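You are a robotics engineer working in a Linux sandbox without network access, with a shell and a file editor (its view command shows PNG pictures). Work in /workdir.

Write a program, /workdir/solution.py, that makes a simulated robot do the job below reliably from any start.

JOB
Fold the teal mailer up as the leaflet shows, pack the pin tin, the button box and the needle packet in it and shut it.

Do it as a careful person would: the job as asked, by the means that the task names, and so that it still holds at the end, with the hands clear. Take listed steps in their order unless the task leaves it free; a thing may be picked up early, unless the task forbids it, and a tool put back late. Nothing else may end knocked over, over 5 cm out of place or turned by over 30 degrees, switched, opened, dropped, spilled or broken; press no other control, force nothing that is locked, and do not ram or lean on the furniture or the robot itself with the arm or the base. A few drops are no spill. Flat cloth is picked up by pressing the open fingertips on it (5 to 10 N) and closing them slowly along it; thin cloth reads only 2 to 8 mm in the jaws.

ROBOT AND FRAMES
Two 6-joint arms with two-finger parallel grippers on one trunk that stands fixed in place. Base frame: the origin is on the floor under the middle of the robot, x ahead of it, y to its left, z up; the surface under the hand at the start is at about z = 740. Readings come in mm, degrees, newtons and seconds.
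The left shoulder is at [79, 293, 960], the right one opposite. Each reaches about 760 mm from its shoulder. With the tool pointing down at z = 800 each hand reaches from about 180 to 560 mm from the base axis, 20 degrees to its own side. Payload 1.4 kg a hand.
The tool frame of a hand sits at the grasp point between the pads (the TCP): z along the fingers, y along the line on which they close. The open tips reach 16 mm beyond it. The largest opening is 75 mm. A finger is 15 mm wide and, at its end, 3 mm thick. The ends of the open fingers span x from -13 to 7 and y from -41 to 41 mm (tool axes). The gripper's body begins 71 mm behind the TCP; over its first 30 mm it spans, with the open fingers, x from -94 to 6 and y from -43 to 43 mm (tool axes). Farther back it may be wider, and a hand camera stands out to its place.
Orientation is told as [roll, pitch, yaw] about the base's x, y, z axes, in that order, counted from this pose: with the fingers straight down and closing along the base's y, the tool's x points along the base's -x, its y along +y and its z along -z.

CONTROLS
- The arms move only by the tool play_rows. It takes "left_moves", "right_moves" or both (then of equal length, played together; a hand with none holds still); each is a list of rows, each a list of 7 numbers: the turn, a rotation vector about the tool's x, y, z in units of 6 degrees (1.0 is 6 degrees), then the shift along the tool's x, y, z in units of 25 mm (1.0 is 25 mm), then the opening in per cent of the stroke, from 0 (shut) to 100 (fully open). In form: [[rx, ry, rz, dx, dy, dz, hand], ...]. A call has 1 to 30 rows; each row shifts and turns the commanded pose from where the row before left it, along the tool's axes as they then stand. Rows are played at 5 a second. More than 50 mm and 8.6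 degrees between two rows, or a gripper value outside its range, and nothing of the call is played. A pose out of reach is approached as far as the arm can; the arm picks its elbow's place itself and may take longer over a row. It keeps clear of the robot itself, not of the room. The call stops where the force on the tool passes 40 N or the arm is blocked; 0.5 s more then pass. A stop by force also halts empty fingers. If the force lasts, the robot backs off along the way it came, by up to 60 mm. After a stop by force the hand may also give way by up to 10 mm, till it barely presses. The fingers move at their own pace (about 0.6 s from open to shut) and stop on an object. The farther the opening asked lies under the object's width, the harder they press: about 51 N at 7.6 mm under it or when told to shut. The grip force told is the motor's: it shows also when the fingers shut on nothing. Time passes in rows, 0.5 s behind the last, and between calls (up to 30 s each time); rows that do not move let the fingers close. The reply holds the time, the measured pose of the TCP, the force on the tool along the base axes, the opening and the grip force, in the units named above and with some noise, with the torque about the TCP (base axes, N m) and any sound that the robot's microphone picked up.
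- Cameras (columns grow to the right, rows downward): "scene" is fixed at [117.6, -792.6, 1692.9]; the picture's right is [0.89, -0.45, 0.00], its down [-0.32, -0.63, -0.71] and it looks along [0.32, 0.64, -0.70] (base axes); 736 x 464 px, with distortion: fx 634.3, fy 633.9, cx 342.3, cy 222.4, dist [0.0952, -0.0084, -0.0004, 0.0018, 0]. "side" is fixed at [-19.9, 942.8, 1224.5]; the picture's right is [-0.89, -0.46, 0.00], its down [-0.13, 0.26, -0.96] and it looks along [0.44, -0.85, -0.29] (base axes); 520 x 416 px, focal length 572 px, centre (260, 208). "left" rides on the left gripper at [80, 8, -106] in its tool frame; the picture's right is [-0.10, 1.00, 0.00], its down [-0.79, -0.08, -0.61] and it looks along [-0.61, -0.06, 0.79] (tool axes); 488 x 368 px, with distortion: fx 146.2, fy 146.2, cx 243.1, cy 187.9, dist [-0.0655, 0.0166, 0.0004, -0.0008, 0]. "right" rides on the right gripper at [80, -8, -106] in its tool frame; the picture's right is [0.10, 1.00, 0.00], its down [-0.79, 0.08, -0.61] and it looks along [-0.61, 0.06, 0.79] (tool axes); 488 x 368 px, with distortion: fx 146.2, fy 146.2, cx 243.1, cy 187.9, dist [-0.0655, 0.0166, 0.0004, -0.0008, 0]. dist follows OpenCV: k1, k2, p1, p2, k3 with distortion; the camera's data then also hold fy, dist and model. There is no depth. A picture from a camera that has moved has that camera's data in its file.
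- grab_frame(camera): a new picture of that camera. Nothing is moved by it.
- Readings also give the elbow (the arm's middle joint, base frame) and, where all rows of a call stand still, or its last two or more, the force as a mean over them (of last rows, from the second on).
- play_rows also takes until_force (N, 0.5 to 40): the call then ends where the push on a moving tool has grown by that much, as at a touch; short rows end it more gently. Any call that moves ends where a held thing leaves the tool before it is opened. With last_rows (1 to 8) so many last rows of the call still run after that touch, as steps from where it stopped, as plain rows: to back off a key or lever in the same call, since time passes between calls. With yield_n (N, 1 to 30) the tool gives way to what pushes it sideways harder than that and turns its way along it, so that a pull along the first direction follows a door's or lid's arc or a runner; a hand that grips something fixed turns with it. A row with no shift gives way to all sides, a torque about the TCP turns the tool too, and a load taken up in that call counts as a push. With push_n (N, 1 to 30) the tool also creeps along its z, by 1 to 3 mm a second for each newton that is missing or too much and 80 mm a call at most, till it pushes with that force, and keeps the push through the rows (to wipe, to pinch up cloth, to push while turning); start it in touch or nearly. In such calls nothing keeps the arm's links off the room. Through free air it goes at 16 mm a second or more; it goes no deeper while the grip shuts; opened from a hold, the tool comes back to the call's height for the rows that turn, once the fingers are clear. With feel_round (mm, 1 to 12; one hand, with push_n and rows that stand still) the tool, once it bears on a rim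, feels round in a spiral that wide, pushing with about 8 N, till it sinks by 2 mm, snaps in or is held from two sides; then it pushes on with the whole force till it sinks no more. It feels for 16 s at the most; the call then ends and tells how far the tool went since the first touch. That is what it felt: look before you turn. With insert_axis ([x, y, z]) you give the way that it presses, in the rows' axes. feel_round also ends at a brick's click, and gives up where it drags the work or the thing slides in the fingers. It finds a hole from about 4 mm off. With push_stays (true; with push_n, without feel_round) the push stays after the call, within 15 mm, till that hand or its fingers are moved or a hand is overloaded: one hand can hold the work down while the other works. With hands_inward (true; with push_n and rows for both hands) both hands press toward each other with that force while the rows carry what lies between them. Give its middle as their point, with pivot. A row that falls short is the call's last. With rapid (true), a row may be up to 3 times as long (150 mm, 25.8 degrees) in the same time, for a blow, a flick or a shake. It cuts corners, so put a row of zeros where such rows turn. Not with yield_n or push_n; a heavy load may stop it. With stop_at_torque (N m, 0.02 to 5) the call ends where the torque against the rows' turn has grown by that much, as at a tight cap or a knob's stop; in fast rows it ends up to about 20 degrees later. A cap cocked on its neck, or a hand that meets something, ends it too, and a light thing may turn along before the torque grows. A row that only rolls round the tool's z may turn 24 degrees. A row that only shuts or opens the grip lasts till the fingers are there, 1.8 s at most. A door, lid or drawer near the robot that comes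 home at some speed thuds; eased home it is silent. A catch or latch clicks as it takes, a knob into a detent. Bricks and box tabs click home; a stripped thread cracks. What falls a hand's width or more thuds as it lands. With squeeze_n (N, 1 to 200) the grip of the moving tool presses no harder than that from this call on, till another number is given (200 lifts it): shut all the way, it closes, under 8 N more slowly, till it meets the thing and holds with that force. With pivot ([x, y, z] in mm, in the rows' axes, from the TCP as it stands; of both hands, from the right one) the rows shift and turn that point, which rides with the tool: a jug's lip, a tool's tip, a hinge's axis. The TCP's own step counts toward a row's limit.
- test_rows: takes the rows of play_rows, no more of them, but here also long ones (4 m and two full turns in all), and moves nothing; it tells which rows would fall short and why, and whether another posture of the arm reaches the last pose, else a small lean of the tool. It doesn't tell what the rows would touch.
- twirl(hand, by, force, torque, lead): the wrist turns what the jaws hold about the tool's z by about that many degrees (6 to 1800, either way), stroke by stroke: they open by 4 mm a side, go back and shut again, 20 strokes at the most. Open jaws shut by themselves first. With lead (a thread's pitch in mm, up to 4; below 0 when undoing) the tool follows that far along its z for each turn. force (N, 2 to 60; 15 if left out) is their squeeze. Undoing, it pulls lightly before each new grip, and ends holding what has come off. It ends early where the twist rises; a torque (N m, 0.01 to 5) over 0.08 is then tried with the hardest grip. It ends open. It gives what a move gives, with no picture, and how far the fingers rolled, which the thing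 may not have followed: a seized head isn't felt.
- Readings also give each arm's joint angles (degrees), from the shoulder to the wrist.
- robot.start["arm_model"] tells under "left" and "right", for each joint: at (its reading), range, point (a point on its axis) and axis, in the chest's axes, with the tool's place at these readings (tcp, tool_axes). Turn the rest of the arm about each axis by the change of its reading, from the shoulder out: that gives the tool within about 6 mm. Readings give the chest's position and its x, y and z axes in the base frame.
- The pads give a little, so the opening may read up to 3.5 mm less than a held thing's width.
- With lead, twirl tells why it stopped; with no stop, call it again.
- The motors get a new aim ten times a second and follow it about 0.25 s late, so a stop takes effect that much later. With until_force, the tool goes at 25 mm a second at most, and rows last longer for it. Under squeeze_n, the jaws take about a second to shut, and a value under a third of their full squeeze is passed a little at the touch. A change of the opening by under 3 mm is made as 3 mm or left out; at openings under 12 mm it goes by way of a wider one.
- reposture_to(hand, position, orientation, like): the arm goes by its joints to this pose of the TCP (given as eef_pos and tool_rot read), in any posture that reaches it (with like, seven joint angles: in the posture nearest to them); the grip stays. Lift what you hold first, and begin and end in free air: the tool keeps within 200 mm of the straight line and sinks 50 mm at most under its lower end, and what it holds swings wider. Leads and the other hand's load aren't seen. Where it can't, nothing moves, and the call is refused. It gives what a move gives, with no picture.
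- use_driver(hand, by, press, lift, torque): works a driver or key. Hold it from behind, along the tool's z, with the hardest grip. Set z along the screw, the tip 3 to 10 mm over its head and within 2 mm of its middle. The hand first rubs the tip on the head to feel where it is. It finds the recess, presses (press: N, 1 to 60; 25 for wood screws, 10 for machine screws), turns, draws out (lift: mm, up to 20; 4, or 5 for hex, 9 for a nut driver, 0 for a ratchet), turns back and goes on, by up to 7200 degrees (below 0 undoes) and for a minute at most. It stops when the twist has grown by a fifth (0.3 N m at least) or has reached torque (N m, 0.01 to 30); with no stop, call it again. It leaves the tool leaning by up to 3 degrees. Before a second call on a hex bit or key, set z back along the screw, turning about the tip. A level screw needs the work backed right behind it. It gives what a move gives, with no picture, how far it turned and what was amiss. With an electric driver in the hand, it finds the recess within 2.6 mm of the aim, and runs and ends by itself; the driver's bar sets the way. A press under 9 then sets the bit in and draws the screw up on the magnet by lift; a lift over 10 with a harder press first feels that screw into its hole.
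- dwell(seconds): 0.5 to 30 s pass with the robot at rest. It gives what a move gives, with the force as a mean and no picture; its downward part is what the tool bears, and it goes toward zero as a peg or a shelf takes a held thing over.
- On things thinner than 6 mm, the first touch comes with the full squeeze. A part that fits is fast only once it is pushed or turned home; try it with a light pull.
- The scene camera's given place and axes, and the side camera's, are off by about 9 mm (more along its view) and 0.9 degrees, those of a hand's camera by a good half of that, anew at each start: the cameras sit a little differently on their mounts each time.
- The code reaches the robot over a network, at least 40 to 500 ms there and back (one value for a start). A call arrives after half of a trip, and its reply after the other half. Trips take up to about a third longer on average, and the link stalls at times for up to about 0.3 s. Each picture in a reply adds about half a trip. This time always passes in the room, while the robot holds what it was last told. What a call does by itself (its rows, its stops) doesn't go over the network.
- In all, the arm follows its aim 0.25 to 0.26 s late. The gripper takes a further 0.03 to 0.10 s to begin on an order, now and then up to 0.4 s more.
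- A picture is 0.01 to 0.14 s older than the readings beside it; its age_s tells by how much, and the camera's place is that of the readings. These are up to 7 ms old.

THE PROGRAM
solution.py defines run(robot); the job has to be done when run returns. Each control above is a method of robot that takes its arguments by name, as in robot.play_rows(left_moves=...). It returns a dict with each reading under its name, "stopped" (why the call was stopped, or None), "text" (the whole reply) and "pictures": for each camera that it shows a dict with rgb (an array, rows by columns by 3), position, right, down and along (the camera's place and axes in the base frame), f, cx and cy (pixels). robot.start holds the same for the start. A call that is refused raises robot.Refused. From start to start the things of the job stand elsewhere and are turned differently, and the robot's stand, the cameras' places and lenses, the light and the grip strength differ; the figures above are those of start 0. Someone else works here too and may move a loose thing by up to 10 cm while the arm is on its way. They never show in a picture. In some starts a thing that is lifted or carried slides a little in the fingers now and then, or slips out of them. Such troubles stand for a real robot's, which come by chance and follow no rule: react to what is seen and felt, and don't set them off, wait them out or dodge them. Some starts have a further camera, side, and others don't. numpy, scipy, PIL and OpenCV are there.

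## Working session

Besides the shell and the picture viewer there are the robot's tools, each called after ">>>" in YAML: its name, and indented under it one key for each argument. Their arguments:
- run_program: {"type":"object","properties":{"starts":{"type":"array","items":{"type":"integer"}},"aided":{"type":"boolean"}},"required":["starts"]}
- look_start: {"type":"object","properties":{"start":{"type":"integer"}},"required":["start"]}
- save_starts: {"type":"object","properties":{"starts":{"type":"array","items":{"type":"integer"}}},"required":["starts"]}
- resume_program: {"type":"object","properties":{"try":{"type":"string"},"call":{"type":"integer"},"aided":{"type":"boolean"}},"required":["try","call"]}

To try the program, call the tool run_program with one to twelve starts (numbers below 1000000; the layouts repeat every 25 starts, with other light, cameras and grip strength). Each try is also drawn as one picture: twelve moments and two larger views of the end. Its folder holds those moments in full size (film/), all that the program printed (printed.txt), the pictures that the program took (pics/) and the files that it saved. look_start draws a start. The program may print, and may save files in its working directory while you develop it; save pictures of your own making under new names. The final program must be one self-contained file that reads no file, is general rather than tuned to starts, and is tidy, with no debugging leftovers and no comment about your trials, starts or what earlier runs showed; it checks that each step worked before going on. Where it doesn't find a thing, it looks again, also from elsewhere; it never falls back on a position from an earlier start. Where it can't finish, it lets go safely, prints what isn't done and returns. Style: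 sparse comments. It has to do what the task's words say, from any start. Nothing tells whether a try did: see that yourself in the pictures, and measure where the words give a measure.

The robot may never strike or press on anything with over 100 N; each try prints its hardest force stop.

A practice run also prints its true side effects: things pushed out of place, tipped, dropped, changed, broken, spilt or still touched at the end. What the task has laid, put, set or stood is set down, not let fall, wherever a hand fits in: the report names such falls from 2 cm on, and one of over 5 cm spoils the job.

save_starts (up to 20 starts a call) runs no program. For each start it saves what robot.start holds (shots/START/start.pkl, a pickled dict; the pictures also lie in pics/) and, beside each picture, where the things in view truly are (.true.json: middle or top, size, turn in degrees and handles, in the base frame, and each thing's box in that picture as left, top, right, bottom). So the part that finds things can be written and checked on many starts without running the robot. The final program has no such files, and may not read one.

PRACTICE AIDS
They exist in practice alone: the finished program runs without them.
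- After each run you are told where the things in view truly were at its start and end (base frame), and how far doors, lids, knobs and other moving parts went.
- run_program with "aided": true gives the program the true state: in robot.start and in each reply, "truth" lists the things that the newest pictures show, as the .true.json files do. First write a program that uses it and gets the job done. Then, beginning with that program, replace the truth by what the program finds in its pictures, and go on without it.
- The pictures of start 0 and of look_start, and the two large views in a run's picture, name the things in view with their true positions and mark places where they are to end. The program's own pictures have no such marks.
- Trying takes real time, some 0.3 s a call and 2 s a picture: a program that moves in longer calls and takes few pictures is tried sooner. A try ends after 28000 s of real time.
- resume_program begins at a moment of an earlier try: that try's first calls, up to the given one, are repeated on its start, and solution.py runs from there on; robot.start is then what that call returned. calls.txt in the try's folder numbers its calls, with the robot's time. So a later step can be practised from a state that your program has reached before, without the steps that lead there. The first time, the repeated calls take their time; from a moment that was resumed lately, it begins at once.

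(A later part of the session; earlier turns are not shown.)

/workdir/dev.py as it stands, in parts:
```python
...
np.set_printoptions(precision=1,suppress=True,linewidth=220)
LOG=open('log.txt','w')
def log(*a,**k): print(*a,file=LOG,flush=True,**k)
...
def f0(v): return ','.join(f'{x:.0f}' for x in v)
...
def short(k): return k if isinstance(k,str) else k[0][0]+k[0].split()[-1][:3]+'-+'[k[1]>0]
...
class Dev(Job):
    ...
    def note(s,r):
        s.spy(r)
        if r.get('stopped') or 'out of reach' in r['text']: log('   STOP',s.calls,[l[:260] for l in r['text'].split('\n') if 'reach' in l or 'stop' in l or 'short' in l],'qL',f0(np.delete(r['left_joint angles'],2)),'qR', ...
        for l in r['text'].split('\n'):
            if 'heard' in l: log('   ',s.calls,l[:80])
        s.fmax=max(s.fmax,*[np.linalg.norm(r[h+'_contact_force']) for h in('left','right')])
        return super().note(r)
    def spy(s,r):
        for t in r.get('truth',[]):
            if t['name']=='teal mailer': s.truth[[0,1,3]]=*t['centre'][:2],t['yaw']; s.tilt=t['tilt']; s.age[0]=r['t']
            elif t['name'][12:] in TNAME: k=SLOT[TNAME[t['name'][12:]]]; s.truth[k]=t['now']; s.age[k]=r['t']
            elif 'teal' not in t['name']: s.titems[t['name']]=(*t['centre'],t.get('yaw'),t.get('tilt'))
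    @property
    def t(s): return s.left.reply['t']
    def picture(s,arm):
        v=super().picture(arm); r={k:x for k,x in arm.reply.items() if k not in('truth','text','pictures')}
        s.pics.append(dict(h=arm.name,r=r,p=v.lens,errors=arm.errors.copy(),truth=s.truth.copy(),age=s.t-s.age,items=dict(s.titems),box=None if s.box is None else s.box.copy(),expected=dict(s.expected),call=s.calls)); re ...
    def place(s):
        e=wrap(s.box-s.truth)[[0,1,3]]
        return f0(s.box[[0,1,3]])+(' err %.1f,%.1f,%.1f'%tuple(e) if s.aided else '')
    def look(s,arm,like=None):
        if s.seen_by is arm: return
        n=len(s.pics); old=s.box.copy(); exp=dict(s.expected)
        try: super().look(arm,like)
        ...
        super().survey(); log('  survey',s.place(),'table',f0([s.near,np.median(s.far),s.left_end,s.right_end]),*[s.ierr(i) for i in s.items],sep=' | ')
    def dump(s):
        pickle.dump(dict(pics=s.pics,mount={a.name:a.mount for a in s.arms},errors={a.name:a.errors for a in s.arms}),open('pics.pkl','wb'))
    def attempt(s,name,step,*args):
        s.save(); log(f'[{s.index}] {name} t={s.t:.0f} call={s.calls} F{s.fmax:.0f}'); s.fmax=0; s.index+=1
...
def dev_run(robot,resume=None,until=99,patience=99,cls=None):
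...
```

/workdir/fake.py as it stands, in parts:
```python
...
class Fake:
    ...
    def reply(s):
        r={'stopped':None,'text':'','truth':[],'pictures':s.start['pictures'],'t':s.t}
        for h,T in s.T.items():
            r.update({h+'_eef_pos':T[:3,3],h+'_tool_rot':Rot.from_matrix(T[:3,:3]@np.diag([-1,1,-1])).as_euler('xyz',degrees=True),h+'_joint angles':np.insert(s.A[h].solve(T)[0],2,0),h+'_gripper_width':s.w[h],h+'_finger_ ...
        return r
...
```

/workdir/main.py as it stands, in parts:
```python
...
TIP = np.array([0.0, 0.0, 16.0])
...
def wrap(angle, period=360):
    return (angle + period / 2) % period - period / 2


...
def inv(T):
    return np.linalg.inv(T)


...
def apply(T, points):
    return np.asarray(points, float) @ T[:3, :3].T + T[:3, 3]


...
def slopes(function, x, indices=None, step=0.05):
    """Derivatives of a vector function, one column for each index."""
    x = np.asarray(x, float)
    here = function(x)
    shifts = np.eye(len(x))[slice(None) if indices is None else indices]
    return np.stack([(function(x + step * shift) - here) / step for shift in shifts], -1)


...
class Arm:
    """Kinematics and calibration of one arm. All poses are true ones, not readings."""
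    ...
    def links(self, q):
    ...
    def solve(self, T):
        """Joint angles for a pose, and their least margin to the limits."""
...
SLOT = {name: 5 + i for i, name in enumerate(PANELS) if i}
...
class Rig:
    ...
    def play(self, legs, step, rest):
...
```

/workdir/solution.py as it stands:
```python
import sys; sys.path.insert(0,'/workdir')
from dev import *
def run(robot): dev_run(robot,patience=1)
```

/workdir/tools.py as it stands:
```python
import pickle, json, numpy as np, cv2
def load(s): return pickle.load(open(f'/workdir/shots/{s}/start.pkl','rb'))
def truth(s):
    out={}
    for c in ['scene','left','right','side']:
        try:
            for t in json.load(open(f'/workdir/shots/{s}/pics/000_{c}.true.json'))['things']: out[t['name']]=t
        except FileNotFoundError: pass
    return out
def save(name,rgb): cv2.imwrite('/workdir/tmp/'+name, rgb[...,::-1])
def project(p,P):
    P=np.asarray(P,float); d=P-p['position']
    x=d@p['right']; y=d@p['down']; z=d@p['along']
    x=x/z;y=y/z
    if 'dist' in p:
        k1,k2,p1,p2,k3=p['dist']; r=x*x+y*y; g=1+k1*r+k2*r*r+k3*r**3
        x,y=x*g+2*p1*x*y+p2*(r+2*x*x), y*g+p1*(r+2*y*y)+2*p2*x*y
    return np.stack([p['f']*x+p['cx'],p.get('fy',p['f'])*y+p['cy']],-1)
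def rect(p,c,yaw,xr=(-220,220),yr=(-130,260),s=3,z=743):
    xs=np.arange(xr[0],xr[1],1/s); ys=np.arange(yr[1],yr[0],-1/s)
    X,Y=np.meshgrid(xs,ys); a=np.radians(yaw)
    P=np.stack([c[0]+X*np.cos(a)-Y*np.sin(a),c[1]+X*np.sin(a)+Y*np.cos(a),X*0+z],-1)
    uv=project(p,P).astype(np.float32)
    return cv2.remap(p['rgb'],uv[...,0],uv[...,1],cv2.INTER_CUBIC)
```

```bash
cd /workdir && ls runs/060_start0/pics | wc -l; ls runs/060_start0/pics | head -12 | tr '\n' ' '; ls -la --time-style=full-iso runs/060_start0/*.pkl runs/060_start0/solution.py | cut -c24-; cut -c1-200 runs/060_start0/printed.txt | head; grep -n "d {" exp.py | head; sed -n '/def report/,/^    def /p' exp.py
```

```text
72
000_left.json 000_left.png 000_right.json 000_right.png 000_scene.json 000_scene.png 000_side.json 000_side.png 003_right.json 003_right.png 004_left.json 004_left.png t 17324543 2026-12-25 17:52:08.465966478 +0000 runs/060_start0/pics.pkl
t      102 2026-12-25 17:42:06.899839202 +0000 runs/060_start0/solution.py
t  7606418 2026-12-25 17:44:26.693987215 +0000 runs/060_start0/state01.pkl
t  7606458 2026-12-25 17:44:26.714976993 +0000 runs/060_start0/state02.pkl
t  7606504 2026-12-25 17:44:57.443287737 +0000 runs/060_start0/state03.pkl
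t  7606545 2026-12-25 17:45:24.913984601 +0000 runs/060_start0/state04.pkl
t 10310406 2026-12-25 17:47:55.313977847 +0000 runs/060_start0/state05.pkl
t    37608 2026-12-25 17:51:56.061191111 +0000 runs/060_start0/state06.pkl
```

```bash
cd /workdir && ls -la --time-style=full-iso runs/056*/pics.pkl runs/056*/solution.py | awk '{print $7,$9}' | cut -c1-8,19-; nproc; python3 -c "
import cv2,numpy; print(cv2.getNumThreads()); import os; print({k:v for k,v in os.environ.items() if 'THREAD' in k})"
```

```text
17:08:56 runs/056_start1/pics.pkl
17:07:58 runs/056_start1/solution.py
17:08:48 runs/056_start14/pics.pkl
17:07:57 runs/056_start14/solution.py
17:09:16 runs/056_start19/pics.pkl
17:08:18 runs/056_start19/solution.py
17:08:35 runs/056_start21/pics.pkl
17:08:19 runs/056_start21/solution.py
17:09:13 runs/056_start3/pics.pkl
17:08:20 runs/056_start3/solution.py
17:08:56 runs/056_start5/pics.pkl
17:07:59 runs/056_start5/solution.py
17:09:12 runs/056_start8/pics.pkl
17:08:21 runs/056_start8/solution.py
17:08:17 runs/056_start9/pics.pkl
17:07:58 runs/056_start9/solution.py
2
2
{}
```

```bash
cd /workdir && python3 - <<'EOF'
s=open('dev.py').read()
s=s.replace("""        return super().note(r)
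""","""        super().note(r)
        if s.box is not None: s.trace()
        return r
    def trace(s):
        fr=[f.name+':'+str(f.lineno) for f in traceback.extract_stack() if f.filename.endswith('main.py') and f.name not in('play','move','work','note','jaws','move_both','wait')][-1]
        out=f'{s.calls} {fr}'; B=inv(s.frame); last=s.__dict__.setdefault('last',{})
        for a in s.arms:
            p=apply(B@a.pose,TIP); k=last.get(a.name)
            if k is None or np.linalg.norm(k[:3]-p)>1 or abs(k[3]-a.width)>.6:
                out+=f" {a.name[0]} {f0(p)} d{f0(p-apply(B@a.aim,TIP))} F{f0(B[:3,:3]@a.reply[a.name+'_contact_force'])} w{a.width:.1f}"; last[a.name]=np.r_[p,a.width]
        if s.aided:
            old=last.setdefault('truth',s.truth.copy())
            for k,i in SLOT.items():
                if abs(s.truth[i]-old[i])>2: out+=f' {short(k)}={s.truth[i]:.0f}'; old[i]=s.truth[i]
            if np.abs(s.truth-old)[:4].max()>1 or abs(s.tilt-last.get('tilt',0))>1: old[:4]=s.truth[:4]; last['tilt']=s.tilt; out+=' box'+f0([*apply(B,s.truth[:3])[:2],wrap(s.truth[3]-s.box[3]),s.tilt])
        print(out,file=TRACE,flush=True)
""")
s=s.replace("LOG=open('log.txt','w')","LOG=open('log.txt','w'); TRACE=open('trace.txt','w')")
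open('dev.py','w').write(s)
EOF
cat > tr <<'EOF'
#!/bin/bash
# tr run from to
awk -v a=${2:-0} -v b=${3:-9999} '$1>=a && $1<=b' /workdir/runs/$1*/trace.txt | cut -c1-200
EOF
chmod +x tr; mv tr trc
cat > solution.py <<'EOF'
import sys; sys.path.insert(0,'/workdir')
from dev import *
def run(robot): dev_run(robot,('060',5),patience=0)
EOF
python3 dryrun.py 1 | tail -2; tail -3 tmp/trace.txt
```

```text
shut the lid                   42s cpu  3 looks1 
total 873.8000000000357
323 shut:1582 l 10,-45,126 d0,-0,0 F0,0,0 w55.0
324 shut:1583
325 travel:746 l -22,-17,209 d0,-0,0 F0,0,0 w55.0
```

>>> resume_program:
  try: "060_start0"
  call: 96
  aided: true

```text
start 0: the program ran to its end; ended at 366 s after 48 calls; force stops 0; side effects: parcel lid is still touched; parcel flap is still touched; picture: runs/061_start0/film.png
truly, at the start (base frame, mm): teal mailer middle [440.0, -161.0, 741.0], turned -28.0 degrees; pin tin middle [525.0, 182.0, 748.0], turned -11.0 degrees; teal mailer inside top [442.0, -157.0, 743.0], turned -28.0 degrees; button box middle [343.0, 78.0, 748.0], turned -169.0 degrees; needle packet middle [424.0, 98.0, 748.0], turned 112.0 degrees; teal mailer left front ear middle [322.0, -181.0, 741.0], turned to -0.0 degrees (shut 90.0, open 0.0); teal mailer left outer wall middle [346.0, -111.0, 741.0], turned to -0.0 degrees (shut 90.0, open 0.0); teal mailer front wall middle [406.0, -226.0, 741.0], turned to 0.0 degrees (shut 90.0, open 0.0); teal mailer left wall top middle [319.0, -97.0, 741.0], turned to -0.0 degrees (shut 90.0, open 0.0); teal mailer left inner wall middle [292.0, -83.0, 741.0], turned to -0.0 degrees (shut 90.0, open 0.0); teal mailer left back ear middle [390.0, -52.0, 741.0], turned to 0.0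 degrees (shut 90.0, open 0.0); teal mailer back wall middle [474.0, -95.0, 741.0], turned to -0.0 degrees (shut 90.0, open 0.0); teal mailer right front ear middle [491.0, -269.0, 741.0], turned to -0.0 degrees (shut 90.0, open 0.0); teal mailer left lid wing middle [431.0, 9.0, 741.0], turned to 0.0 degrees (shut 90.0, open 0.0); teal mailer right outer wall middle [534.0, -210.0, 741.0], turned to -0.0 degrees (shut 90.0, open 0.0); teal mailer right back ear middle [558.0, -140.0, 741.0], turned to 0.0 degrees (shut 90.0, open 0.0)
truly, at the end (base frame, mm): teal mailer middle [444.0, 24.0, 762.0], turned 173.0 degrees; pin tin middle [525.0, 182.0, 748.0], turned -11.0 degrees; teal mailer inside top [444.0, 20.0, 764.0], turned 173.0 degrees; button box middle [345.0, 195.0, 748.0], turned 180.0 degrees; needle packet middle [417.0, 193.0, 748.0], turned -179.0 degrees; teal mailer tuck flap middle [426.0, -133.0, 877.0], turned to -9.4 degrees (shut 90.0, open 0.0); teal mailer lid middle [430.0, -96.0, 820.0], turned to 38.8 degrees (shut 90.0, open 0.0); teal mailer left lid wing middle [516.0, -106.0, 819.0], turned to 0.4 degrees (shut 90.0, open 0.0); teal mailer right lid wing middle [344.0, -86.0, 820.0], turned to 0.2 degrees (shut 90.0, open 0.0); teal mailer back wall middle [436.0, -48.0, 771.0], turned to 22.8 degrees (shut 90.0, open 0.0); teal mailer right back ear middle [342.0, -35.0, 771.0], turned to 0.3 degrees (shut 90.0, open 0.0); teal mailer right outer wall middle [339.0, 36.0, 763.0], turned to -0.2 degrees (shut 90.0, open 0.0); teal mailer left back ear middle [530.0, -57.0, 770.0], turned to 0.4 degrees (shut 90.0, open 0.0); teal mailer front wall middle [453.0, 97.0, 765.0], turned to 1.3 degrees (shut 90.0, open 0.0); teal mailer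 right wall top middle [308.0, 40.0, 763.0], turned to -0.2 degrees (shut 90.0, open 0.0); teal mailer right front ear middle [358.0, 107.0, 766.0], turned to 0.5 degrees (shut 90.0, open 0.0)
truly, parts that move: teal mailer left front ear turns from 90 (shut) to 0 (open) degrees: -0 at the start, -0 to 0.3 on the way, 0.3 at the end; teal mailer left outer wall turns from 90 (shut) to 0 (open) degrees: -0 at the start, -0 to 0.2 on the way, 0.2 at the end; teal mailer front wall turns from 90 (shut) to 0 (open) degrees: 0 at the start, 0 to 1.5 on the way, 1.3 at the end; teal mailer left wall top turns from 90 (shut) to 0 (open) degrees: -0 at the start, -0 to -0 on the way, -0 at the end; teal mailer left inner wall turns from 90 (shut) to 0 (open) degrees: -0 at the start, -0 to -0 on the way, 0 at the end; teal mailer left back ear turns from 90 (shut) to 0 (open) degrees: 0 at the start, 0 to 0.5 on the way, 0.4 at the end; teal mailer back wall turns from 90 (shut) to 0 (open) degrees: -0 at the start, -0 to 36.1 on the way, 22.8 at the end; teal mailer right front ear turns from 90 (shut) to 0 (open) degrees: -0 at the start, -0 to 0.5 on the way, 0.5 at the end
```

```bash
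cd /workdir && ./trc 061
```

```text
97 travel:746 l 141,-237,179 d-0,0,-0 F-2,1,0 w0.0 r 70,366,181 d-3,4,2 F-2,1,1 w0.0
98 travel:746 l -26,12,185 d3,2,2 F2,-1,-1 w0.0
100 travel:746 l 1,-23,72 d1,2,0 F-0,1,0 w0.0 r 68,367,180 d-2,4,2 F-2,1,0 w0.0
101 pin_floor:1124 l 2,-22,11 d2,3,2 F2,-1,1 w0.0
102 pin_floor:1125 l 2,-22,2 d2,3,3 F1,-2,4 w0.0
103 pin_floor:1127 l 3,-23,-1 d0,16,19 F1,-3,17 w0.0
104 travel:746 r -36,36,185 d-2,4,2 F-0,-0,-0 w0.0
106 travel:746 r -10,251,56 d-3,2,4 F2,1,0 w0.0
107 fold_back_wall:1336 r -10,253,12 d-3,3,5 F0,-0,0 w0.0
108 fold_back_wall:1337 r -10,253,-0 d-3,3,4 F-0,0,0 w0.0
109 fold_back_wall:1339 r -9,241,2 d-2,6,2 F-1,2,-1 w0.0
110 fold_back_wall:1340 l 3,-22,-1 d0,17,19 F-1,-3,17 w0.0 r -6,145,154 d1,2,2 F-0,-0,-1 w0.0
111 fold_back_wall:1341 r -9,276,79 d-2,4,3 F1,-0,-0 w0.0
112 travel:746 r 25,121,138 d0,3,1 F-1,-0,0 w0.0
114 travel:746 l 3,-23,-1 d0,17,19 F-0,-4,17 w0.0 r -9,252,54 d-2,3,3 F1,-0,1 w0.0
115 fold_back_wall:1336 r -10,253,12 d-3,4,4 F0,1,1 w0.0
116 fold_back_wall:1337 r -10,253,1 d-3,3,5 F1,0,0 w0.0
117 fold_back_wall:1339 r -10,240,1 d-4,7,2 F-1,1,-1 w0.0
118 fold_back_wall:1340 r -6,147,152 d1,4,2 F0,-1,0 w0.0
119 fold_back_wall:1341 r -11,277,78 d-4,5,3 F-1,-0,1 w0.0
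120 travel:746 r -78,85,142 d-1,3,1 F-1,-1,-0 w0.0
122 travel:746 r -10,252,55 d-3,3,3 F-2,-1,-0 w0.0
123 fold_back_wall:1336 r -11,252,11 d-4,3,4 F-1,0,1 w0.0
124 fold_back_wall:1337 r -11,252,0 d-5,3,5 F-1,1,1 w0.0
125 fold_back_wall:1339 r -11,240,2 d-4,9,2 F-2,1,-1 w0.0
126 fold_back_wall:1340 r -9,148,147 d-2,6,-2 F0,2,-1 w0.0 back=24 lid=41 tuck=7
127 fold_back_wall:1341 r -10,277,80 d-4,5,4 F1,-1,1 w0.0 back=4 tuck=1
128 travel:746 r 5,86,161 d-1,3,2 F0,1,-1 w0.0 lid=12
130 travel:746 r 5,256,67 d-2,6,3 F-0,1,0 w49.4
131 take_lid:1318 r -10,180,32 d-3,5,6 F-0,0,2 w49.4
132 grip_card:1135 r -11,179,33 d-4,4,7 F-2,-0,1 w2.4 lid=19 tuck=6
133 fold_back_wall:1345 l 3,-22,-1 d0,18,19 F1,-2,16 w0.0 r -8,60,112 d-1,33,-0 F-1,8,7 w3.8 back=36 lid=72 tuck=-27 box1,-0,-1,0
134 fold_back_wall:1349 r -8,50,100 d-2,32,-1 F-0,7,5 w4.6 back=28 lid=90 tuck=-38
135 fold_back_wall:1355
136 fold_back_wall:1356 r -9,109,110 d-2,11,-5 F-1,2,1 w3.5 lid=51 tuck=-30
137 unpin:1130 l 2,-20,4 d0,3,2 F-3,-1,2 w0.0 lid=41 tuck=-20 box0,-13,-1,2
138 unpin:1131 l 2,-19,130 d0,4,-2 F1,0,-0 w0.0 r -9,105,113 d-2,7,-2 F1,0,-0 w2.4 back=23 lid=39 tuck=-12 box1,-30,-1,1
139 travel:746 l -23,30,217 d3,2,-2 F-1,-1,-1 w0.0
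141 travel:746 l 88,-26,152 d0,4,2 F-3,2,0 w0.0 box1,-33,-1,1
143 travel:746 l 33,-8,135 d2,1,-1 F0,0,-1 w0.0 tuck=-9 box1,-35,-1,2
```

```bash
cd /workdir && python3 - <<'EOF'
s=open('dev.py').read()
s=s.replace("""    def trace(s):""","""    def play(s,legs,step,rest):
        Q={a.name:[a.solve(a.aim)[0]-a.errors[:6]]+[a.solve(l[a][0])[0]-a.errors[:6] for l in legs if a in l] for a in s.arms}
        super().play(legs,step,rest)
        fr=[f.name for f in traceback.extract_stack() if f.filename.endswith('main.py') and f.name not in('play','move','work','note','jaws','move_both','wait')][-1]
        for a in s.arms:
            if len(Q[a.name])>1: MOVES.append(dict(h=a.name,fr=fr,Q=np.array(Q[a.name]),q=a.joints,rest=rest,step=step,call=s.calls,F=a.reply[a.name+'_contact_force'],d=apply(a.pose,TIP)-apply(a.aim,TIP),w=a.width))
    def trace(s):""")
s=s.replace("TRACE=open('trace.txt','w')","TRACE=open('trace.txt','w'); MOVES=[]")
s=s.replace("    def dump(s):\n","    def dump(s):\n        pickle.dump(MOVES,open('moves.pkl','wb'))\n")
open('dev.py','w').write(s)
EOF
cat > solution.py <<'EOF'
import sys; sys.path.insert(0,'/workdir')
from dev import *
def run(robot): dev_run(robot,until=5,patience=2)
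EOF
python3 dryrun.py 1 | tail -2
```

```text
shut the lid                   42s cpu  2 looks1 
total 873.8000000000357
```

>>> run_program:
  starts: [1,8,9,21]
  aided: true

```text
start 1: the program ran to its end; ended at 207 s after 82 calls; force stops 0; side effects: none; picture: runs/062_start1/film.png
truly, at the start (base frame, mm): teal mailer middle [335.0, -116.0, 741.0], turned -119.0 degrees; pin tin middle [381.0, 148.0, 748.0], turned 152.0 degrees; teal mailer inside top [338.0, -118.0, 743.0], turned -119.0 degrees; button box middle [474.0, 115.0, 748.0], turned -102.0 degrees; needle packet middle [554.0, -29.0, 748.0], turned 133.0 degrees; teal mailer right back ear middle [351.0, -234.0, 741.0], turned to 0.0 degrees (shut 90.0, open 0.0); teal mailer back wall middle [399.0, -152.0, 741.0], turned to -0.0 degrees (shut 90.0, open 0.0); teal mailer right outer wall middle [283.0, -208.0, 741.0], turned to -0.0 degrees (shut 90.0, open 0.0); teal mailer right wall top middle [267.0, -235.0, 741.0], turned to -0.0 degrees (shut 90.0, open 0.0); teal mailer right lid wing middle [419.0, -263.0, 741.0], turned to 0.0 degrees (shut 90.0, open 0.0); teal mailer left front ear middle [318.0, 3.0, 741.0], turned to -0.0 degrees (shut 90.0, open 0.0); teal mailer lid middle [462.0, -188.0, 741.0], turned to -0.0 degrees (shut 90.0, open 0.0); teal mailer right inner wall middle [253.0, -261.0, 741.0], turned to -0.0 degrees (shut 90.0, open 0.0); teal mailer right front ear middle [225.0, -163.0, 741.0], turned to -0.0 degrees (shut 90.0, open 0.0); teal mailer left inner wall middle [417.0, 30.0, 741.0], turned to -0.0 degrees (shut 90.0, open 0.0); teal mailer front wall middle [271.0, -79.0, 741.0], turned to 0.0 degrees (shut 90.0, open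 0.0)
truly, at the end (base frame, mm): teal mailer middle [384.0, -1.0, 742.0], turned 177.0 degrees; pin tin middle [372.0, 188.0, 748.0], turned 180.0 degrees; teal mailer inside top [384.0, -5.0, 743.0], turned 177.0 degrees; button box middle [474.0, 187.0, 748.0], turned -1.0 degrees; needle packet middle [548.0, 189.0, 748.0], turned 180.0 degrees; teal mailer back wall middle [380.0, -76.0, 742.0], turned to -0.0 degrees (shut 90.0, open 0.0); teal mailer left back ear middle [475.0, -79.0, 742.0], turned to 0.2 degrees (shut 90.0, open 0.0); teal mailer left outer wall middle [490.0, -7.0, 742.0], turned to 0.0 degrees (shut 90.0, open 0.0); teal mailer front wall middle [388.0, 72.0, 742.0], turned to 0.0 degrees (shut 90.0, open 0.0); teal mailer lid middle [376.0, -148.0, 741.0], turned to 0.0 degrees (shut 90.0, open 0.0); teal mailer right back ear middle [286.0, -69.0, 742.0], turned to 0.2 degrees (shut 90.0, open 0.0); teal mailer right outer wall middle [278.0, 4.0, 742.0], turned to 0.0 degrees (shut 90.0, open 0.0); teal mailer left wall top middle [521.0, -9.0, 742.0], turned to -0.0 degrees (shut 90.0, open 0.0); teal mailer left front ear middle [483.0, 66.0, 742.0], turned to 0.3 degrees (shut 90.0, open 0.0); teal mailer left lid wing middle [463.0, -152.0, 742.0], turned to 0.3 degrees (shut 90.0, open 0.0); teal mailer right lid wing middle [290.0, -143.0, 742.0], turned to 0.2 degrees (shut 90.0, open 0.0)
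truly, parts that move: teal mailer right back ear turns from 90 (shut) to 0 (open) degrees: 0 at the start, 0 to 0.2 on the way, 0.2 at the end; teal mailer back wall turns from 90 (shut) to 0 (open) degrees: -0 at the start, -0 to -0 on the way, -0 at the end; teal mailer right outer wall turns from 90 (shut) to 0 (open) degrees: -0 at the start, -0 to -0 on the way, 0 at the end; teal mailer right wall top turns from 90 (shut) to 0 (open) degrees: -0 at the start, -0 to -0 on the way, -0 at the end; teal mailer right lid wing turns from 90 (shut) to 0 (open) degrees: 0 at the start, 0 to 0.2 on the way, 0.2 at the end; teal mailer left front ear turns from 90 (shut) to 0 (open) degrees: -0 at the start, -0 to 0.3 on the way, 0.3 at the end; teal mailer lid turns from 90 (shut) to 0 (open) degrees: -0 at the start, -0 to -0 on the way, 0 at the end; teal mailer right inner wall turns from 90 (shut) to 0 (open) degrees: -0 at the start, -0 to -0 on the way, -0 at the end

start 8: the program ran to its end; ended at 186 s after 73 calls; force stops 0; side effects: none; picture: runs/062_start8/film.png
truly, at the start (base frame, mm): teal mailer middle [470.0, -118.0, 741.0], turned 152.0 degrees; pin tin middle [471.0, 161.0, 748.0], turned 65.0 degrees; teal mailer inside top [468.0, -121.0, 743.0], turned 152.0 degrees; button box middle [434.0, 274.0, 748.0], turned -117.0 degrees; needle packet middle [710.0, 260.0, 748.0], turned 23.0 degrees; teal mailer right back ear middle [352.0, -137.0, 741.0], turned to 0.0 degrees (shut 90.0, open 0.0); teal mailer right wall top middle [349.0, -53.0, 741.0], turned to -0.0 degrees (shut 90.0, open 0.0); teal mailer right inner wall middle [323.0, -39.0, 741.0], turned to -0.0 degrees (shut 90.0, open 0.0); teal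 mailer right outer wall middle [376.0, -68.0, 741.0], turned to -0.0 degrees (shut 90.0, open 0.0); teal mailer right lid wing middle [324.0, -206.0, 741.0], turned to 0.0 degrees (shut 90.0, open 0.0); teal mailer right front ear middle [420.0, -9.0, 741.0], turned to -0.0 degrees (shut 90.0, open 0.0); teal mailer back wall middle [435.0, -183.0, 741.0], turned to -0.0 degrees (shut 90.0, open 0.0); teal mailer lid middle [401.0, -247.0, 741.0], turned to -0.0 degrees (shut 90.0, open 0.0); teal mailer front wall middle [505.0, -53.0, 741.0], turned to 0.0 degrees (shut 90.0, open 0.0); teal mailer tuck flap middle [369.0, -307.0, 741.0], turned to -0.0 degrees (shut 90.0, open 0.0); teal mailer left back ear middle [519.0, -226.0, 741.0], turned to 0.0 degrees (shut 90.0, open 0.0)
truly, at the end (base frame, mm): teal mailer middle [436.0, 56.0, 742.0], turned -174.0 degrees; pin tin middle [504.0, 289.0, 748.0], turned -179.0 degrees; teal mailer inside top [437.0, 52.0, 743.0], turned -174.0 degrees; button box middle [434.0, 274.0, 748.0], turned -117.0 degrees; needle packet middle [581.0, 242.0, 748.0], turned -90.0 degrees; teal mailer lid middle [452.0, -90.0, 742.0], turned to -0.0 degrees (shut 90.0, open 0.0); teal mailer tuck flap middle [460.0, -158.0, 742.0], turned to 0.0 degrees (shut 90.0, open 0.0); teal mailer back wall middle [444.0, -18.0, 742.0], turned to 0.0 degrees (shut 90.0, open 0.0); teal mailer left lid wing middle [539.0, -80.0, 742.0], turned to 0.5 degrees (shut 90.0, open 0.0); teal mailer right lid wing middle [366.0, -99.0, 742.0], turned to 0.5 degrees (shut 90.0, open 0.0); teal mailer left back ear middle [539.0, -5.0, 742.0], turned to 0.5 degrees (shut 90.0, open 0.0); teal mailer right back ear middle [350.0, -27.0, 742.0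], turned to 0.6 degrees (shut 90.0, open 0.0); teal mailer left outer wall middle [541.0, 68.0, 742.0], turned to 0.0 degrees (shut 90.0, open 0.0); teal mailer right outer wall middle [331.0, 44.0, 741.0], turned to -0.0 degrees (shut 90.0, open 0.0); teal mailer right front ear middle [334.0, 117.0, 742.0], turned to 0.4 degrees (shut 90.0, open 0.0); teal mailer left wall top middle [572.0, 71.0, 742.0], turned to -0.0 degrees (shut 90.0, open 0.0)
truly, parts that move: teal mailer right back ear turns from 90 (shut) to 0 (open) degrees: 0 at the start, 0 to 0.6 on the way, 0.6 at the end; teal mailer right wall top turns from 90 (shut) to 0 (open) degrees: -0 at the start, -0 to -0 on the way, -0 at the end; teal mailer right inner wall turns from 90 (shut) to 0 (open) degrees: -0 at the start, -0 to -0 on the way, -0 at the end; teal mailer right outer wall turns from 90 (shut) to 0 (open) degrees: -0 at the start, -0.2 to -0 on the way, -0 at the end; teal mailer right lid wing turns from 90 (shut) to 0 (open) degrees: 0 at the start, 0 to 0.5 on the way, 0.5 at the end; teal mailer right front ear turns from 90 (shut) to 0 (open) degrees: -0 at the start, -0 to 0.4 on the way, 0.4 at the end; teal mailer back wall turns from 90 (shut) to 0 (open) degrees: -0 at the start, -0 to -0 on the way, 0 at the end; teal mailer lid turns from 90 (shut) to 0 (open) degrees: -0 at the start, -0 to -0 on the way, -0 at the end

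start 9: the program ran to its end; ended at 272 s after 105 calls; force stops 0; side effects: none; picture: runs/062_start9/film.png
truly, at the start (base frame, mm): teal mailer middle [365.0, -244.0, 741.0], turned 118.0 degrees; pin tin middle [501.0, 20.0, 748.0], turned -77.0 degrees; teal mailer inside top [361.0, -246.0, 743.0], turned 118.0 degrees; button box middle [406.0, -28.0, 748.0], turned 75.0 degrees; needle packet middle [312.0, 29.0, 748.0], turned 97.0 degrees; teal mailer back wall middle [299.0, -278.0, 741.0], turned to -0.0 degrees (shut 90.0, open 0.0); teal mailer lid middle [235.0, -312.0, 741.0], turned to -0.0 degrees (shut 90.0, open 0.0); teal mailer right back ear middle [257.0, -193.0, 741.0], turned to 0.0 degrees (shut 90.0, open 0.0); teal mailer right lid wing middle [195.0, -235.0, 741.0], turned to 0.0 degrees (shut 90.0, open 0.0); teal mailer left back ear middle [345.0, -361.0, 741.0], turned to 0.0 degrees (shut 90.0, open 0.0); teal mailer left lid wing middle [275.0, -388.0, 741.0], turned to 0.0 degrees (shut 90.0, open 0.0); teal mailer tuck flap middle [174.0, -344.0, 741.0], turned to -0.0 degrees (shut 90.0, open 0.0); teal mailer right outer wall middle [316.0, -150.0, 741.0], turned to -0.0 degrees (shut 90.0, open 0.0); teal mailer left outer wall middle [414.0, -338.0, 741.0], turned to -0.0 degrees (shut 90.0, open 0.0); teal mailer right wall top middle [301.0, -123.0, 741.0], turned to -0.0 degrees (shut 90.0, open 0.0); teal mailer front wall middle [430.0, -210.0, 741.0], turned to 0.0 degrees (shut 90.0, open 0.0)
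truly, at the end (base frame, mm): teal mailer middle [405.0, -53.0, 742.0], turned 164.0 degrees; pin tin middle [490.0, 131.0, 748.0], turned -1.0 degrees; teal mailer inside top [404.0, -57.0, 743.0], turned 164.0 degrees; button box middle [400.0, 133.0, 748.0], turned 179.0 degrees; needle packet middle [313.0, 133.0, 748.0], turned 179.0 degrees; teal mailer back wall middle [384.0, -125.0, 742.0], turned to -0.0 degrees (shut 90.0, open 0.0); teal mailer left back ear middle [476.0, -149.0, 742.0], turned to 0.1 degrees (shut 90.0, open 0.0); teal mailer left outer wall middle [507.0, -83.0, 742.0], turned to -0.0 degrees (shut 90.0, open 0.0); teal mailer left wall top middle [537.0, -91.0, 742.0], turned to 0.4 degrees (shut 90.0, open 0.0); teal mailer front wall middle [425.0, 17.0, 742.0], turned to 0.0 degrees (shut 90.0, open 0.0); teal mailer left front ear middle [516.0, -10.0, 742.0], turned to 0.0 degrees (shut 90.0, open 0.0); teal mailer lid middle [364.0, -194.0, 742.0], turned to 0.0 degrees (shut 90.0, open 0.0); teal mailer left lid wing middle [448.0, -218.0, 742.0], turned to 0.1 degrees (shut 90.0, open 0.0); teal mailer left inner wall middle [565.0, -100.0, 742.0], turned to -0.0 degrees (shut 90.0, open 0.0); teal mailer right front ear middle [334.0, 43.0, 742.0], turned to -0.0 degrees (shut 90.0, open 0.0); teal mailer right back ear middle [294.0, -97.0, 742.0], turned to 0.0 degrees (shut 90.0, open 0.0)
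truly, parts that move: teal mailer back wall turns from 90 (shut) to 0 (open) degrees: -0 at the start, -0.1 to -0 on the way, -0 at the end; teal mailer lid turns from 90 (shut) to 0 (open) degrees: -0 at the start, -0 to -0 on the way, 0 at the end; teal mailer right back ear turns from 90 (shut) to 0 (open) degrees: 0 at the start, 0 to 0 on the way, 0 at the end; teal mailer right lid wing turns from 90 (shut) to 0 (open) degrees: 0 at the start, 0 to 0 on the way, 0 at the end; teal mailer left back ear turns from 90 (shut) to 0 (open) degrees: 0 at the start, 0 to 0.1 on the way, 0.1 at the end; teal mailer left lid wing turns from 90 (shut) to 0 (open) degrees: 0 at the start, 0 to 0.1 on the way, 0.1 at the end; teal mailer tuck flap turns from 90 (shut) to 0 (open) degrees: -0 at the start, -0 to -0 on the way, 0 at the end; teal mailer right outer wall turns from 90 (shut) to 0 (open) degrees: -0 at the start, -0 to -0 on the way, 0 at the end

start 21: the program ran to its end; ended at 344 s after 124 calls; force stops 0; side effects: none; picture: runs/062_start21/film.png
truly, at the start (base frame, mm): teal mailer middle [273.0, -124.0, 741.0], turned -98.0 degrees; pin tin middle [339.0, 127.0, 748.0], turned 3.0 degrees; teal mailer inside top [277.0, -124.0, 743.0], turned -98.0 degrees; button box middle [434.0, 53.0, 748.0], turned -173.0 degrees; needle packet middle [441.0, 133.0, 748.0], turned -112.0 degrees; teal mailer back wall middle [347.0, -134.0, 741.0], turned to -0.0 degrees (shut 90.0, open 0.0); teal mailer left back ear middle [358.0, -40.0, 741.0], turned to 0.0 degrees (shut 90.0, open 0.0); teal mailer right back ear middle [331.0, -228.0, 741.0], turned to 0.0 degrees (shut 90.0, open 0.0); teal mailer front wall middle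 [200.0, -113.0, 741.0], turned to 0.0 degrees (shut 90.0, open 0.0); teal mailer left outer wall middle [288.0, -19.0, 741.0], turned to -0.0 degrees (shut 90.0, open 0.0); teal mailer right outer wall middle [258.0, -229.0, 741.0], turned to -0.0 degrees (shut 90.0, open 0.0); teal mailer lid middle [418.0, -145.0, 741.0], turned to -0.0 degrees (shut 90.0, open 0.0); teal mailer left wall top middle [293.0, 12.0, 741.0], turned to -0.0 degrees (shut 90.0, open 0.0); teal mailer left front ear middle [215.0, -19.0, 741.0], turned to -0.0 degrees (shut 90.0, open 0.0); teal mailer right wall top middle [254.0, -259.0, 741.0], turned to -0.0 degrees (shut 90.0, open 0.0); teal mailer right front ear middle [188.0, -207.0, 741.0], turned to -0.0 degrees (shut 90.0, open 0.0)
truly, at the end (base frame, mm): teal mailer middle [362.0, 1.0, 742.0], turned 175.0 degrees; pin tin middle [328.0, 189.0, 748.0], turned 0.0 degrees; teal mailer inside top [362.0, -3.0, 743.0], turned 175.0 degrees; button box middle [493.0, 188.0, 748.0], turned -179.0 degrees; needle packet middle [416.0, 187.0, 748.0], turned 0.0 degrees; teal mailer back wall middle [355.0, -72.0, 742.0], turned to -0.0 degrees (shut 90.0, open 0.0); teal mailer right outer wall middle [257.0, 11.0, 742.0], turned to 0.0 degrees (shut 90.0, open 0.0); teal mailer front wall middle [369.0, 75.0, 742.0], turned to -0.0 degrees (shut 90.0, open 0.0); teal mailer right back ear middle [261.0, -62.0, 742.0], turned to 0.3 degrees (shut 90.0, open 0.0); teal mailer right front ear middle [274.0, 82.0, 742.0], turned to 0.2 degrees (shut 90.0, open 0.0); teal mailer right wall top middle [226.0, 14.0, 742.0], turned to 0.0 degrees (shut 90.0, open 0.0); teal mailer left back ear middle [450.0, -80.0, 742.0], turned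 to 0.2 degrees (shut 90.0, open 0.0); teal mailer left outer wall middle [468.0, -9.0, 742.0], turned to 0.0 degrees (shut 90.0, open 0.0); teal mailer lid middle [348.0, -144.0, 741.0], turned to 0.0 degrees (shut 90.0, open 0.0); teal mailer left front ear middle [463.0, 65.0, 742.0], turned to 0.1 degrees (shut 90.0, open 0.0); teal mailer right lid wing middle [262.0, -136.0, 742.0], turned to 0.2 degrees (shut 90.0, open 0.0)
truly, parts that move: teal mailer back wall turns from 90 (shut) to 0 (open) degrees: -0 at the start, -0.1 to -0 on the way, -0 at the end; teal mailer left back ear turns from 90 (shut) to 0 (open) degrees: 0 at the start, 0 to 0.2 on the way, 0.2 at the end; teal mailer right back ear turns from 90 (shut) to 0 (open) degrees: 0 at the start, 0 to 0.3 on the way, 0.3 at the end; teal mailer front wall turns from 90 (shut) to 0 (open) degrees: 0 at the start, 0 to 0.1 on the way, -0 at the end; teal mailer left outer wall turns from 90 (shut) to 0 (open) degrees: -0 at the start, -0 to 0.1 on the way, 0 at the end; teal mailer right outer wall turns from 90 (shut) to 0 (open) degrees: -0 at the start, -0 to -0 on the way, 0 at the end; teal mailer lid turns from 90 (shut) to 0 (open) degrees: -0 at the start, -0 to -0 on the way, 0 at the end; teal mailer left wall top turns from 90 (shut) to 0 (open) degrees: -0 at the start, -0 to 0.1 on the way, 0.1 at the end
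```

```bash
cd /workdir && ./lg 4; cat > tmp/t21.py <<'EOF'
import sys,glob,pickle; sys.path.insert(0,'/workdir')
import numpy as np
np.set_printoptions(precision=2,suppress=True,linewidth=200)
from main import *
import tools
A=Arm('left',tools.load(0))
def grav(q):
    def h(q):
        T,J=A.links(q); return np.array([J[1,2],J[2,2],J[3,2],apply(T,[-30,0,-100])[2]])
    return slopes(h,q).T*57.3e-3
for d in sorted(glob.glob('/workdir/runs/062*')):
    M=pickle.load(open(d+'/moves.pkl','rb'))
    for h in('left','right'):
        m=[x for x in M if x['h']==h and x['fr']=='travel']
        E=np.array([x['q']-x['Q'][-1] for x in m]); G=np.array([grav(x['Q'][-1]) for x in m])
        def play(Q,w):
            p=Q[0].copy()
            for q in Q: p=np.clip(p,q-w,q+w)
            return (p-Q[-1])/w
        S=np.array([play(x['Q'],np.array([.2,.2,.2,.5,.5,.5])) for x in m])
        out=[]
        for j in range(6):
            X_=np.c_[np.ones(len(m)),S[:,j],G[:,j,3]]; c=np.linalg.lstsq(X_,E[:,j],rcond=1e-3)[0]
            out.append('%5.2f %5.2f %5.2f (%.2f>%.2f)'%(*c,np.sqrt((E[:,j]**2).mean()),(E[:,j]-X_@c).std()))
        print(d[-2:],h[0],len(m),' | '.join(out))
EOF
python3 tmp/t21.py
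```

```text
== 062_start1 82 207.1 s gra
[0] find the mailer t=0 call=0 F1
 survey | 334,-116,241 err -0.6,0.2,-0.4 | table | 202,838,230,-460 | 380,147,-28 err -1.2,-0.7,-0 z748 tilt0 | 473,114,78 err -1.3,-1.3,-0 z748 tilt0 | 553,-30,-46 err -0.8,-1.0,1 z748 tilt0
[1] put the pin tin aside t=81 call=31 F3
 pick pin 383,146,-28 err 1.5,-0.9,0 z748 tilt0 w 33.3
[2] put the button box aside t=105 call=40 F3
 pick but 471,111,77 err -0.6,-4.9,1 z748 tilt0 w 32.8
[3] put the needle packet aside t=128 call=49 F4
 pick nee 557,-34,-47 err 3.4,-4.2,-0 z748 tilt0 w 24.7
[4] lay the blank out t=145 call=58 F3
 blank 334,-116,241 err -0.7,0.2,-0.4
 blank 372,-15,185 err 1.4,0.7,0.2
 blank 387,-0,177 err 2.8,0.6,-0.1
[5] fold the back wall t=207 call=82 F11
cut at 207.0 82
== 062_start21 124 343.3 s gr
[0] find the mailer t=0 call=0 F1
 survey | 272,-123,262 err -1.2,1.0,-0.5 | table | 154,734,230,-456 | 337,126,4 err -1.6,-1.2,1 z748 tilt0 | 432,53,7 err -1.8,0.1,-0 z748 tilt0 | 439,133,67 err -1.8,-0.5,-1 z748 tilt0
[1] put the pin tin aside t=87 call=31 F3
 pick pin 340,127,4 err 0.4,0.8,1 z748 tilt0 w 33.0
[2] put the button box aside t=114 call=40 F2
 pick but 435,52,6 err 2.1,-0.9,-1 z748 tilt0 w 32.6
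[3] put the needle packet aside t=132 call=49 F4
 pick nee 439,131,67 err -1.2,-3.1,0 z748 tilt0 w 24.8
[4] lay the blank out t=159 call=58 F2
 blank 272,-123,262 err -1.3,1.0,-0.4
 blank 309,-40,205 err 0.4,0.9,-0.1
 blank 335,10,184 err -1.4,3.9,0.1
 blank 332,6,183 err 0.1,3.3,0.1
 blank 330,10,179 err 0.9,2.2,-0.7
 blank 335,0,178 err 1.1,1.0,0.1
 blank 361,4,175 err -1.3,3.1,-0.4
[5] fold the back wall t=343 call=124 F14
cut at 342.8 124
== 062_start8 73 185.8 s gra
[0] find the mailer t=0 call=0 F1
 survey | 469,-118,152 err -0.6,-0.2,-0.1 | table | 346,806,334,-352 | 470,161,63 err -1.0,0.2,-2 z748 tilt0 | 434,275,64 err 0.4,1.1,1 z748 tilt0 | 710,262,24 err -0.4,1.8,1 z748 tilt0
[1] put the pin tin aside t=77 call=31 F3
 pick pin 471,159,63 err -0.2,-2.1,-1 z748 tilt0 w 33.4
[2] put the button box aside t=105 call=40 F5
[3] put the needle packet aside t=105 call=40 F0
 pick nee 717,260,23 err 5.5,1.7,-0 z748 tilt0 w 24.6
[4] lay the blank out t=124 call=49 F5
 blank 469,-118,152 err -0.6,-0.2,-0.1
 blank 437,31,180 err -2.4,1.8,0.4
 blank 436,56,186 err 0.2,0.4,0.5
[5] fold the back wall t=186 call=73 F13
cut at 185.7 73
== 062_start9 105 271.7 s gr
[0] find the mailer t=0 call=0 F1
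 survey | 365,-245,118 err -0.4,-0.6,-0.1 | table | 198,834,178,-504 | 500,20,-75 err -0.9,0.5,2 z748 tilt0 | 405,-29,76 err -1.0,-0.7,1 z748 tilt0 | 311,28,-82 err -1.0,-1.3,1 z748 tilt0
[1] put the pin tin aside t=88 call=32 F4
 pick pin 502,19,-77 err 1.2,-1.3,0 z748 tilt0 w 33.0
[2] put the button box aside t=115 call=41 F5
 pick but 404,-30,76 err -0.6,-2.1,1 z748 tilt0 w 32.6
[3] put the needle packet aside t=137 call=50 F4
 pick nee 311,26,-83 err -0.2,-2.5,0 z748 tilt0 w 24.6
[4] lay the blank out t=157 call=59 F3
 blank 365,-245,118 err -0.3,-0.6,-0.1
 blank 416,-119,157 err -0.2,2.3,0.5
 blank 410,-87,159 err 1.4,-0.3,-0.1
 blank 405,-75,159 err -0.6,1.8,-0.2
 blank 404,-52,164 err -1.4,0.8,0.3
[5] fold the back wall t=272 call=105 F16
cut at 271.5 105
t1 l 19 -0.03 -0.06  0.00 (0.25>0.24) | -0.81  0.30 -2.10 (0.49>0.40) |  0.97  0.17  3.95 (0.68>0.65) |  0.18  0.16  0.41 (0.48>0.41) | -0.18  0.30  4.15 (0.38>0.21) |  0.01  0.25 -0.23 (0.34>0.23)
t1 r 14 -0.13 -0.05  0.00 (0.30>0.27) |  0.01  0.43 -0.25 (0.51>0.32) |  1.66  0.09  7.08 (0.52>0.39) |  0.06  0.32 -0.68 (0.50>0.38) | -0.13  0.29 -5.64 (0.50>0.33) | -0.22  0.13 115.89 (0.65>0.38)
21 l 27 -0.00 -0.03  0.00 (0.24>0.24) | -0.09  0.19 -0.04 (0.39>0.33) | -0.38 -0.12 -1.55 (0.44>0.43) |  0.02  0.17  3.82 (0.43>0.40) | -0.20  0.29  0.13 (0.41>0.23) | -0.07  0.26 21.54 (0.42>0.32)
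21 r 24 -0.01  0.03  0.00 (0.19>0.19) |  0.00  0.09  0.15 (0.23>0.20) |  0.75  0.00  3.38 (0.29>0.26) |  0.08  0.05 -4.67 (0.36>0.31) | -0.03  0.30 -6.61 (0.48>0.29) |  0.13  0.36 -30.03 (0.55>0.39)
t8 l 17  0.08 -0.05  0.00 (0.21>0.18) |  0.28  0.18  1.16 (0.52>0.40) |  0.36  0.37  0.67 (0.85>0.71) | -0.23  0.52  3.08 (0.60>0.35) | -0.15  0.19 -4.58 (0.38>0.24) |  0.10  0.34 19.38 (0.43>0.29)
t8 r 14  0.02  0.15  0.00 (0.22>0.17) |  0.13  0.22  0.47 (0.51>0.46) |  0.89  0.09  3.97 (0.50>0.45) |  0.01  0.19 -2.29 (0.43>0.36) | -0.06  0.53  7.64 (0.53>0.22) |  0.02  0.27 26.03 (0.40>0.28)
t9 l 23  0.06  0.01  0.00 (0.15>0.14) | -0.28  0.19 -0.45 (0.32>0.24) |  0.14 -0.06  0.04 (0.32>0.30) |  0.02  0.20  1.35 (0.33>0.28) | -0.20  0.21 -3.99 (0.36>0.23) | -0.04  0.24 14.81 (0.34>0.22)
t9 r 19 -0.09  0.03  0.00 (0.22>0.19) | -1.28  0.12 -3.74 (0.37>0.28) |  1.50 -0.09  6.54 (0.50>0.41) |  0.17  0.13 -6.23 (0.47>0.32) | -0.19  0.29  5.17 (0.34>0.18) |  0.18  0.33 -17.65 (0.49>0.33)
```

```bash
cd /workdir && cat > tmp/t22.py <<'EOF'
import sys,glob,pickle; sys.path.insert(0,'/workdir')
import numpy as np
np.set_printoptions(precision=1,suppress=True,linewidth=200,sign=' ')
M=pickle.load(open('/workdir/runs/062_start8/moves.pkl','rb'))
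for x in [x for x in M if x['h']=='left'][:34]:
    print(x['call'],x['fr'][:7].ljust(7),x['rest'],'E',x['q']-x['Q'][-1],'last',x['Q'][-1]-x['Q'][-2],'d',x['d'],'F',x['F'].round(0), np.int32(x['q'][1:3]))
EOF
python3 tmp/t22.py | sed 's/  */ /g'
```

```text
Traceback (most recent call last):
  File "/workdir/tmp/t22.py", line 6, in <module>
    print(x['call'],x['fr'][:7].ljust(7),x['rest'],'E',x['q']-x['Q'][-1],'last',x['Q'][-1]-x['Q'][-2],'d',x['d'],'F',x['F'].round(0), np.int32(x['q'][1:3]))
                                                                                                                     ^^^^^^^^^^^^
AttributeError: 'list' object has no attribute 'round'. Did you mean: 'count'?
```

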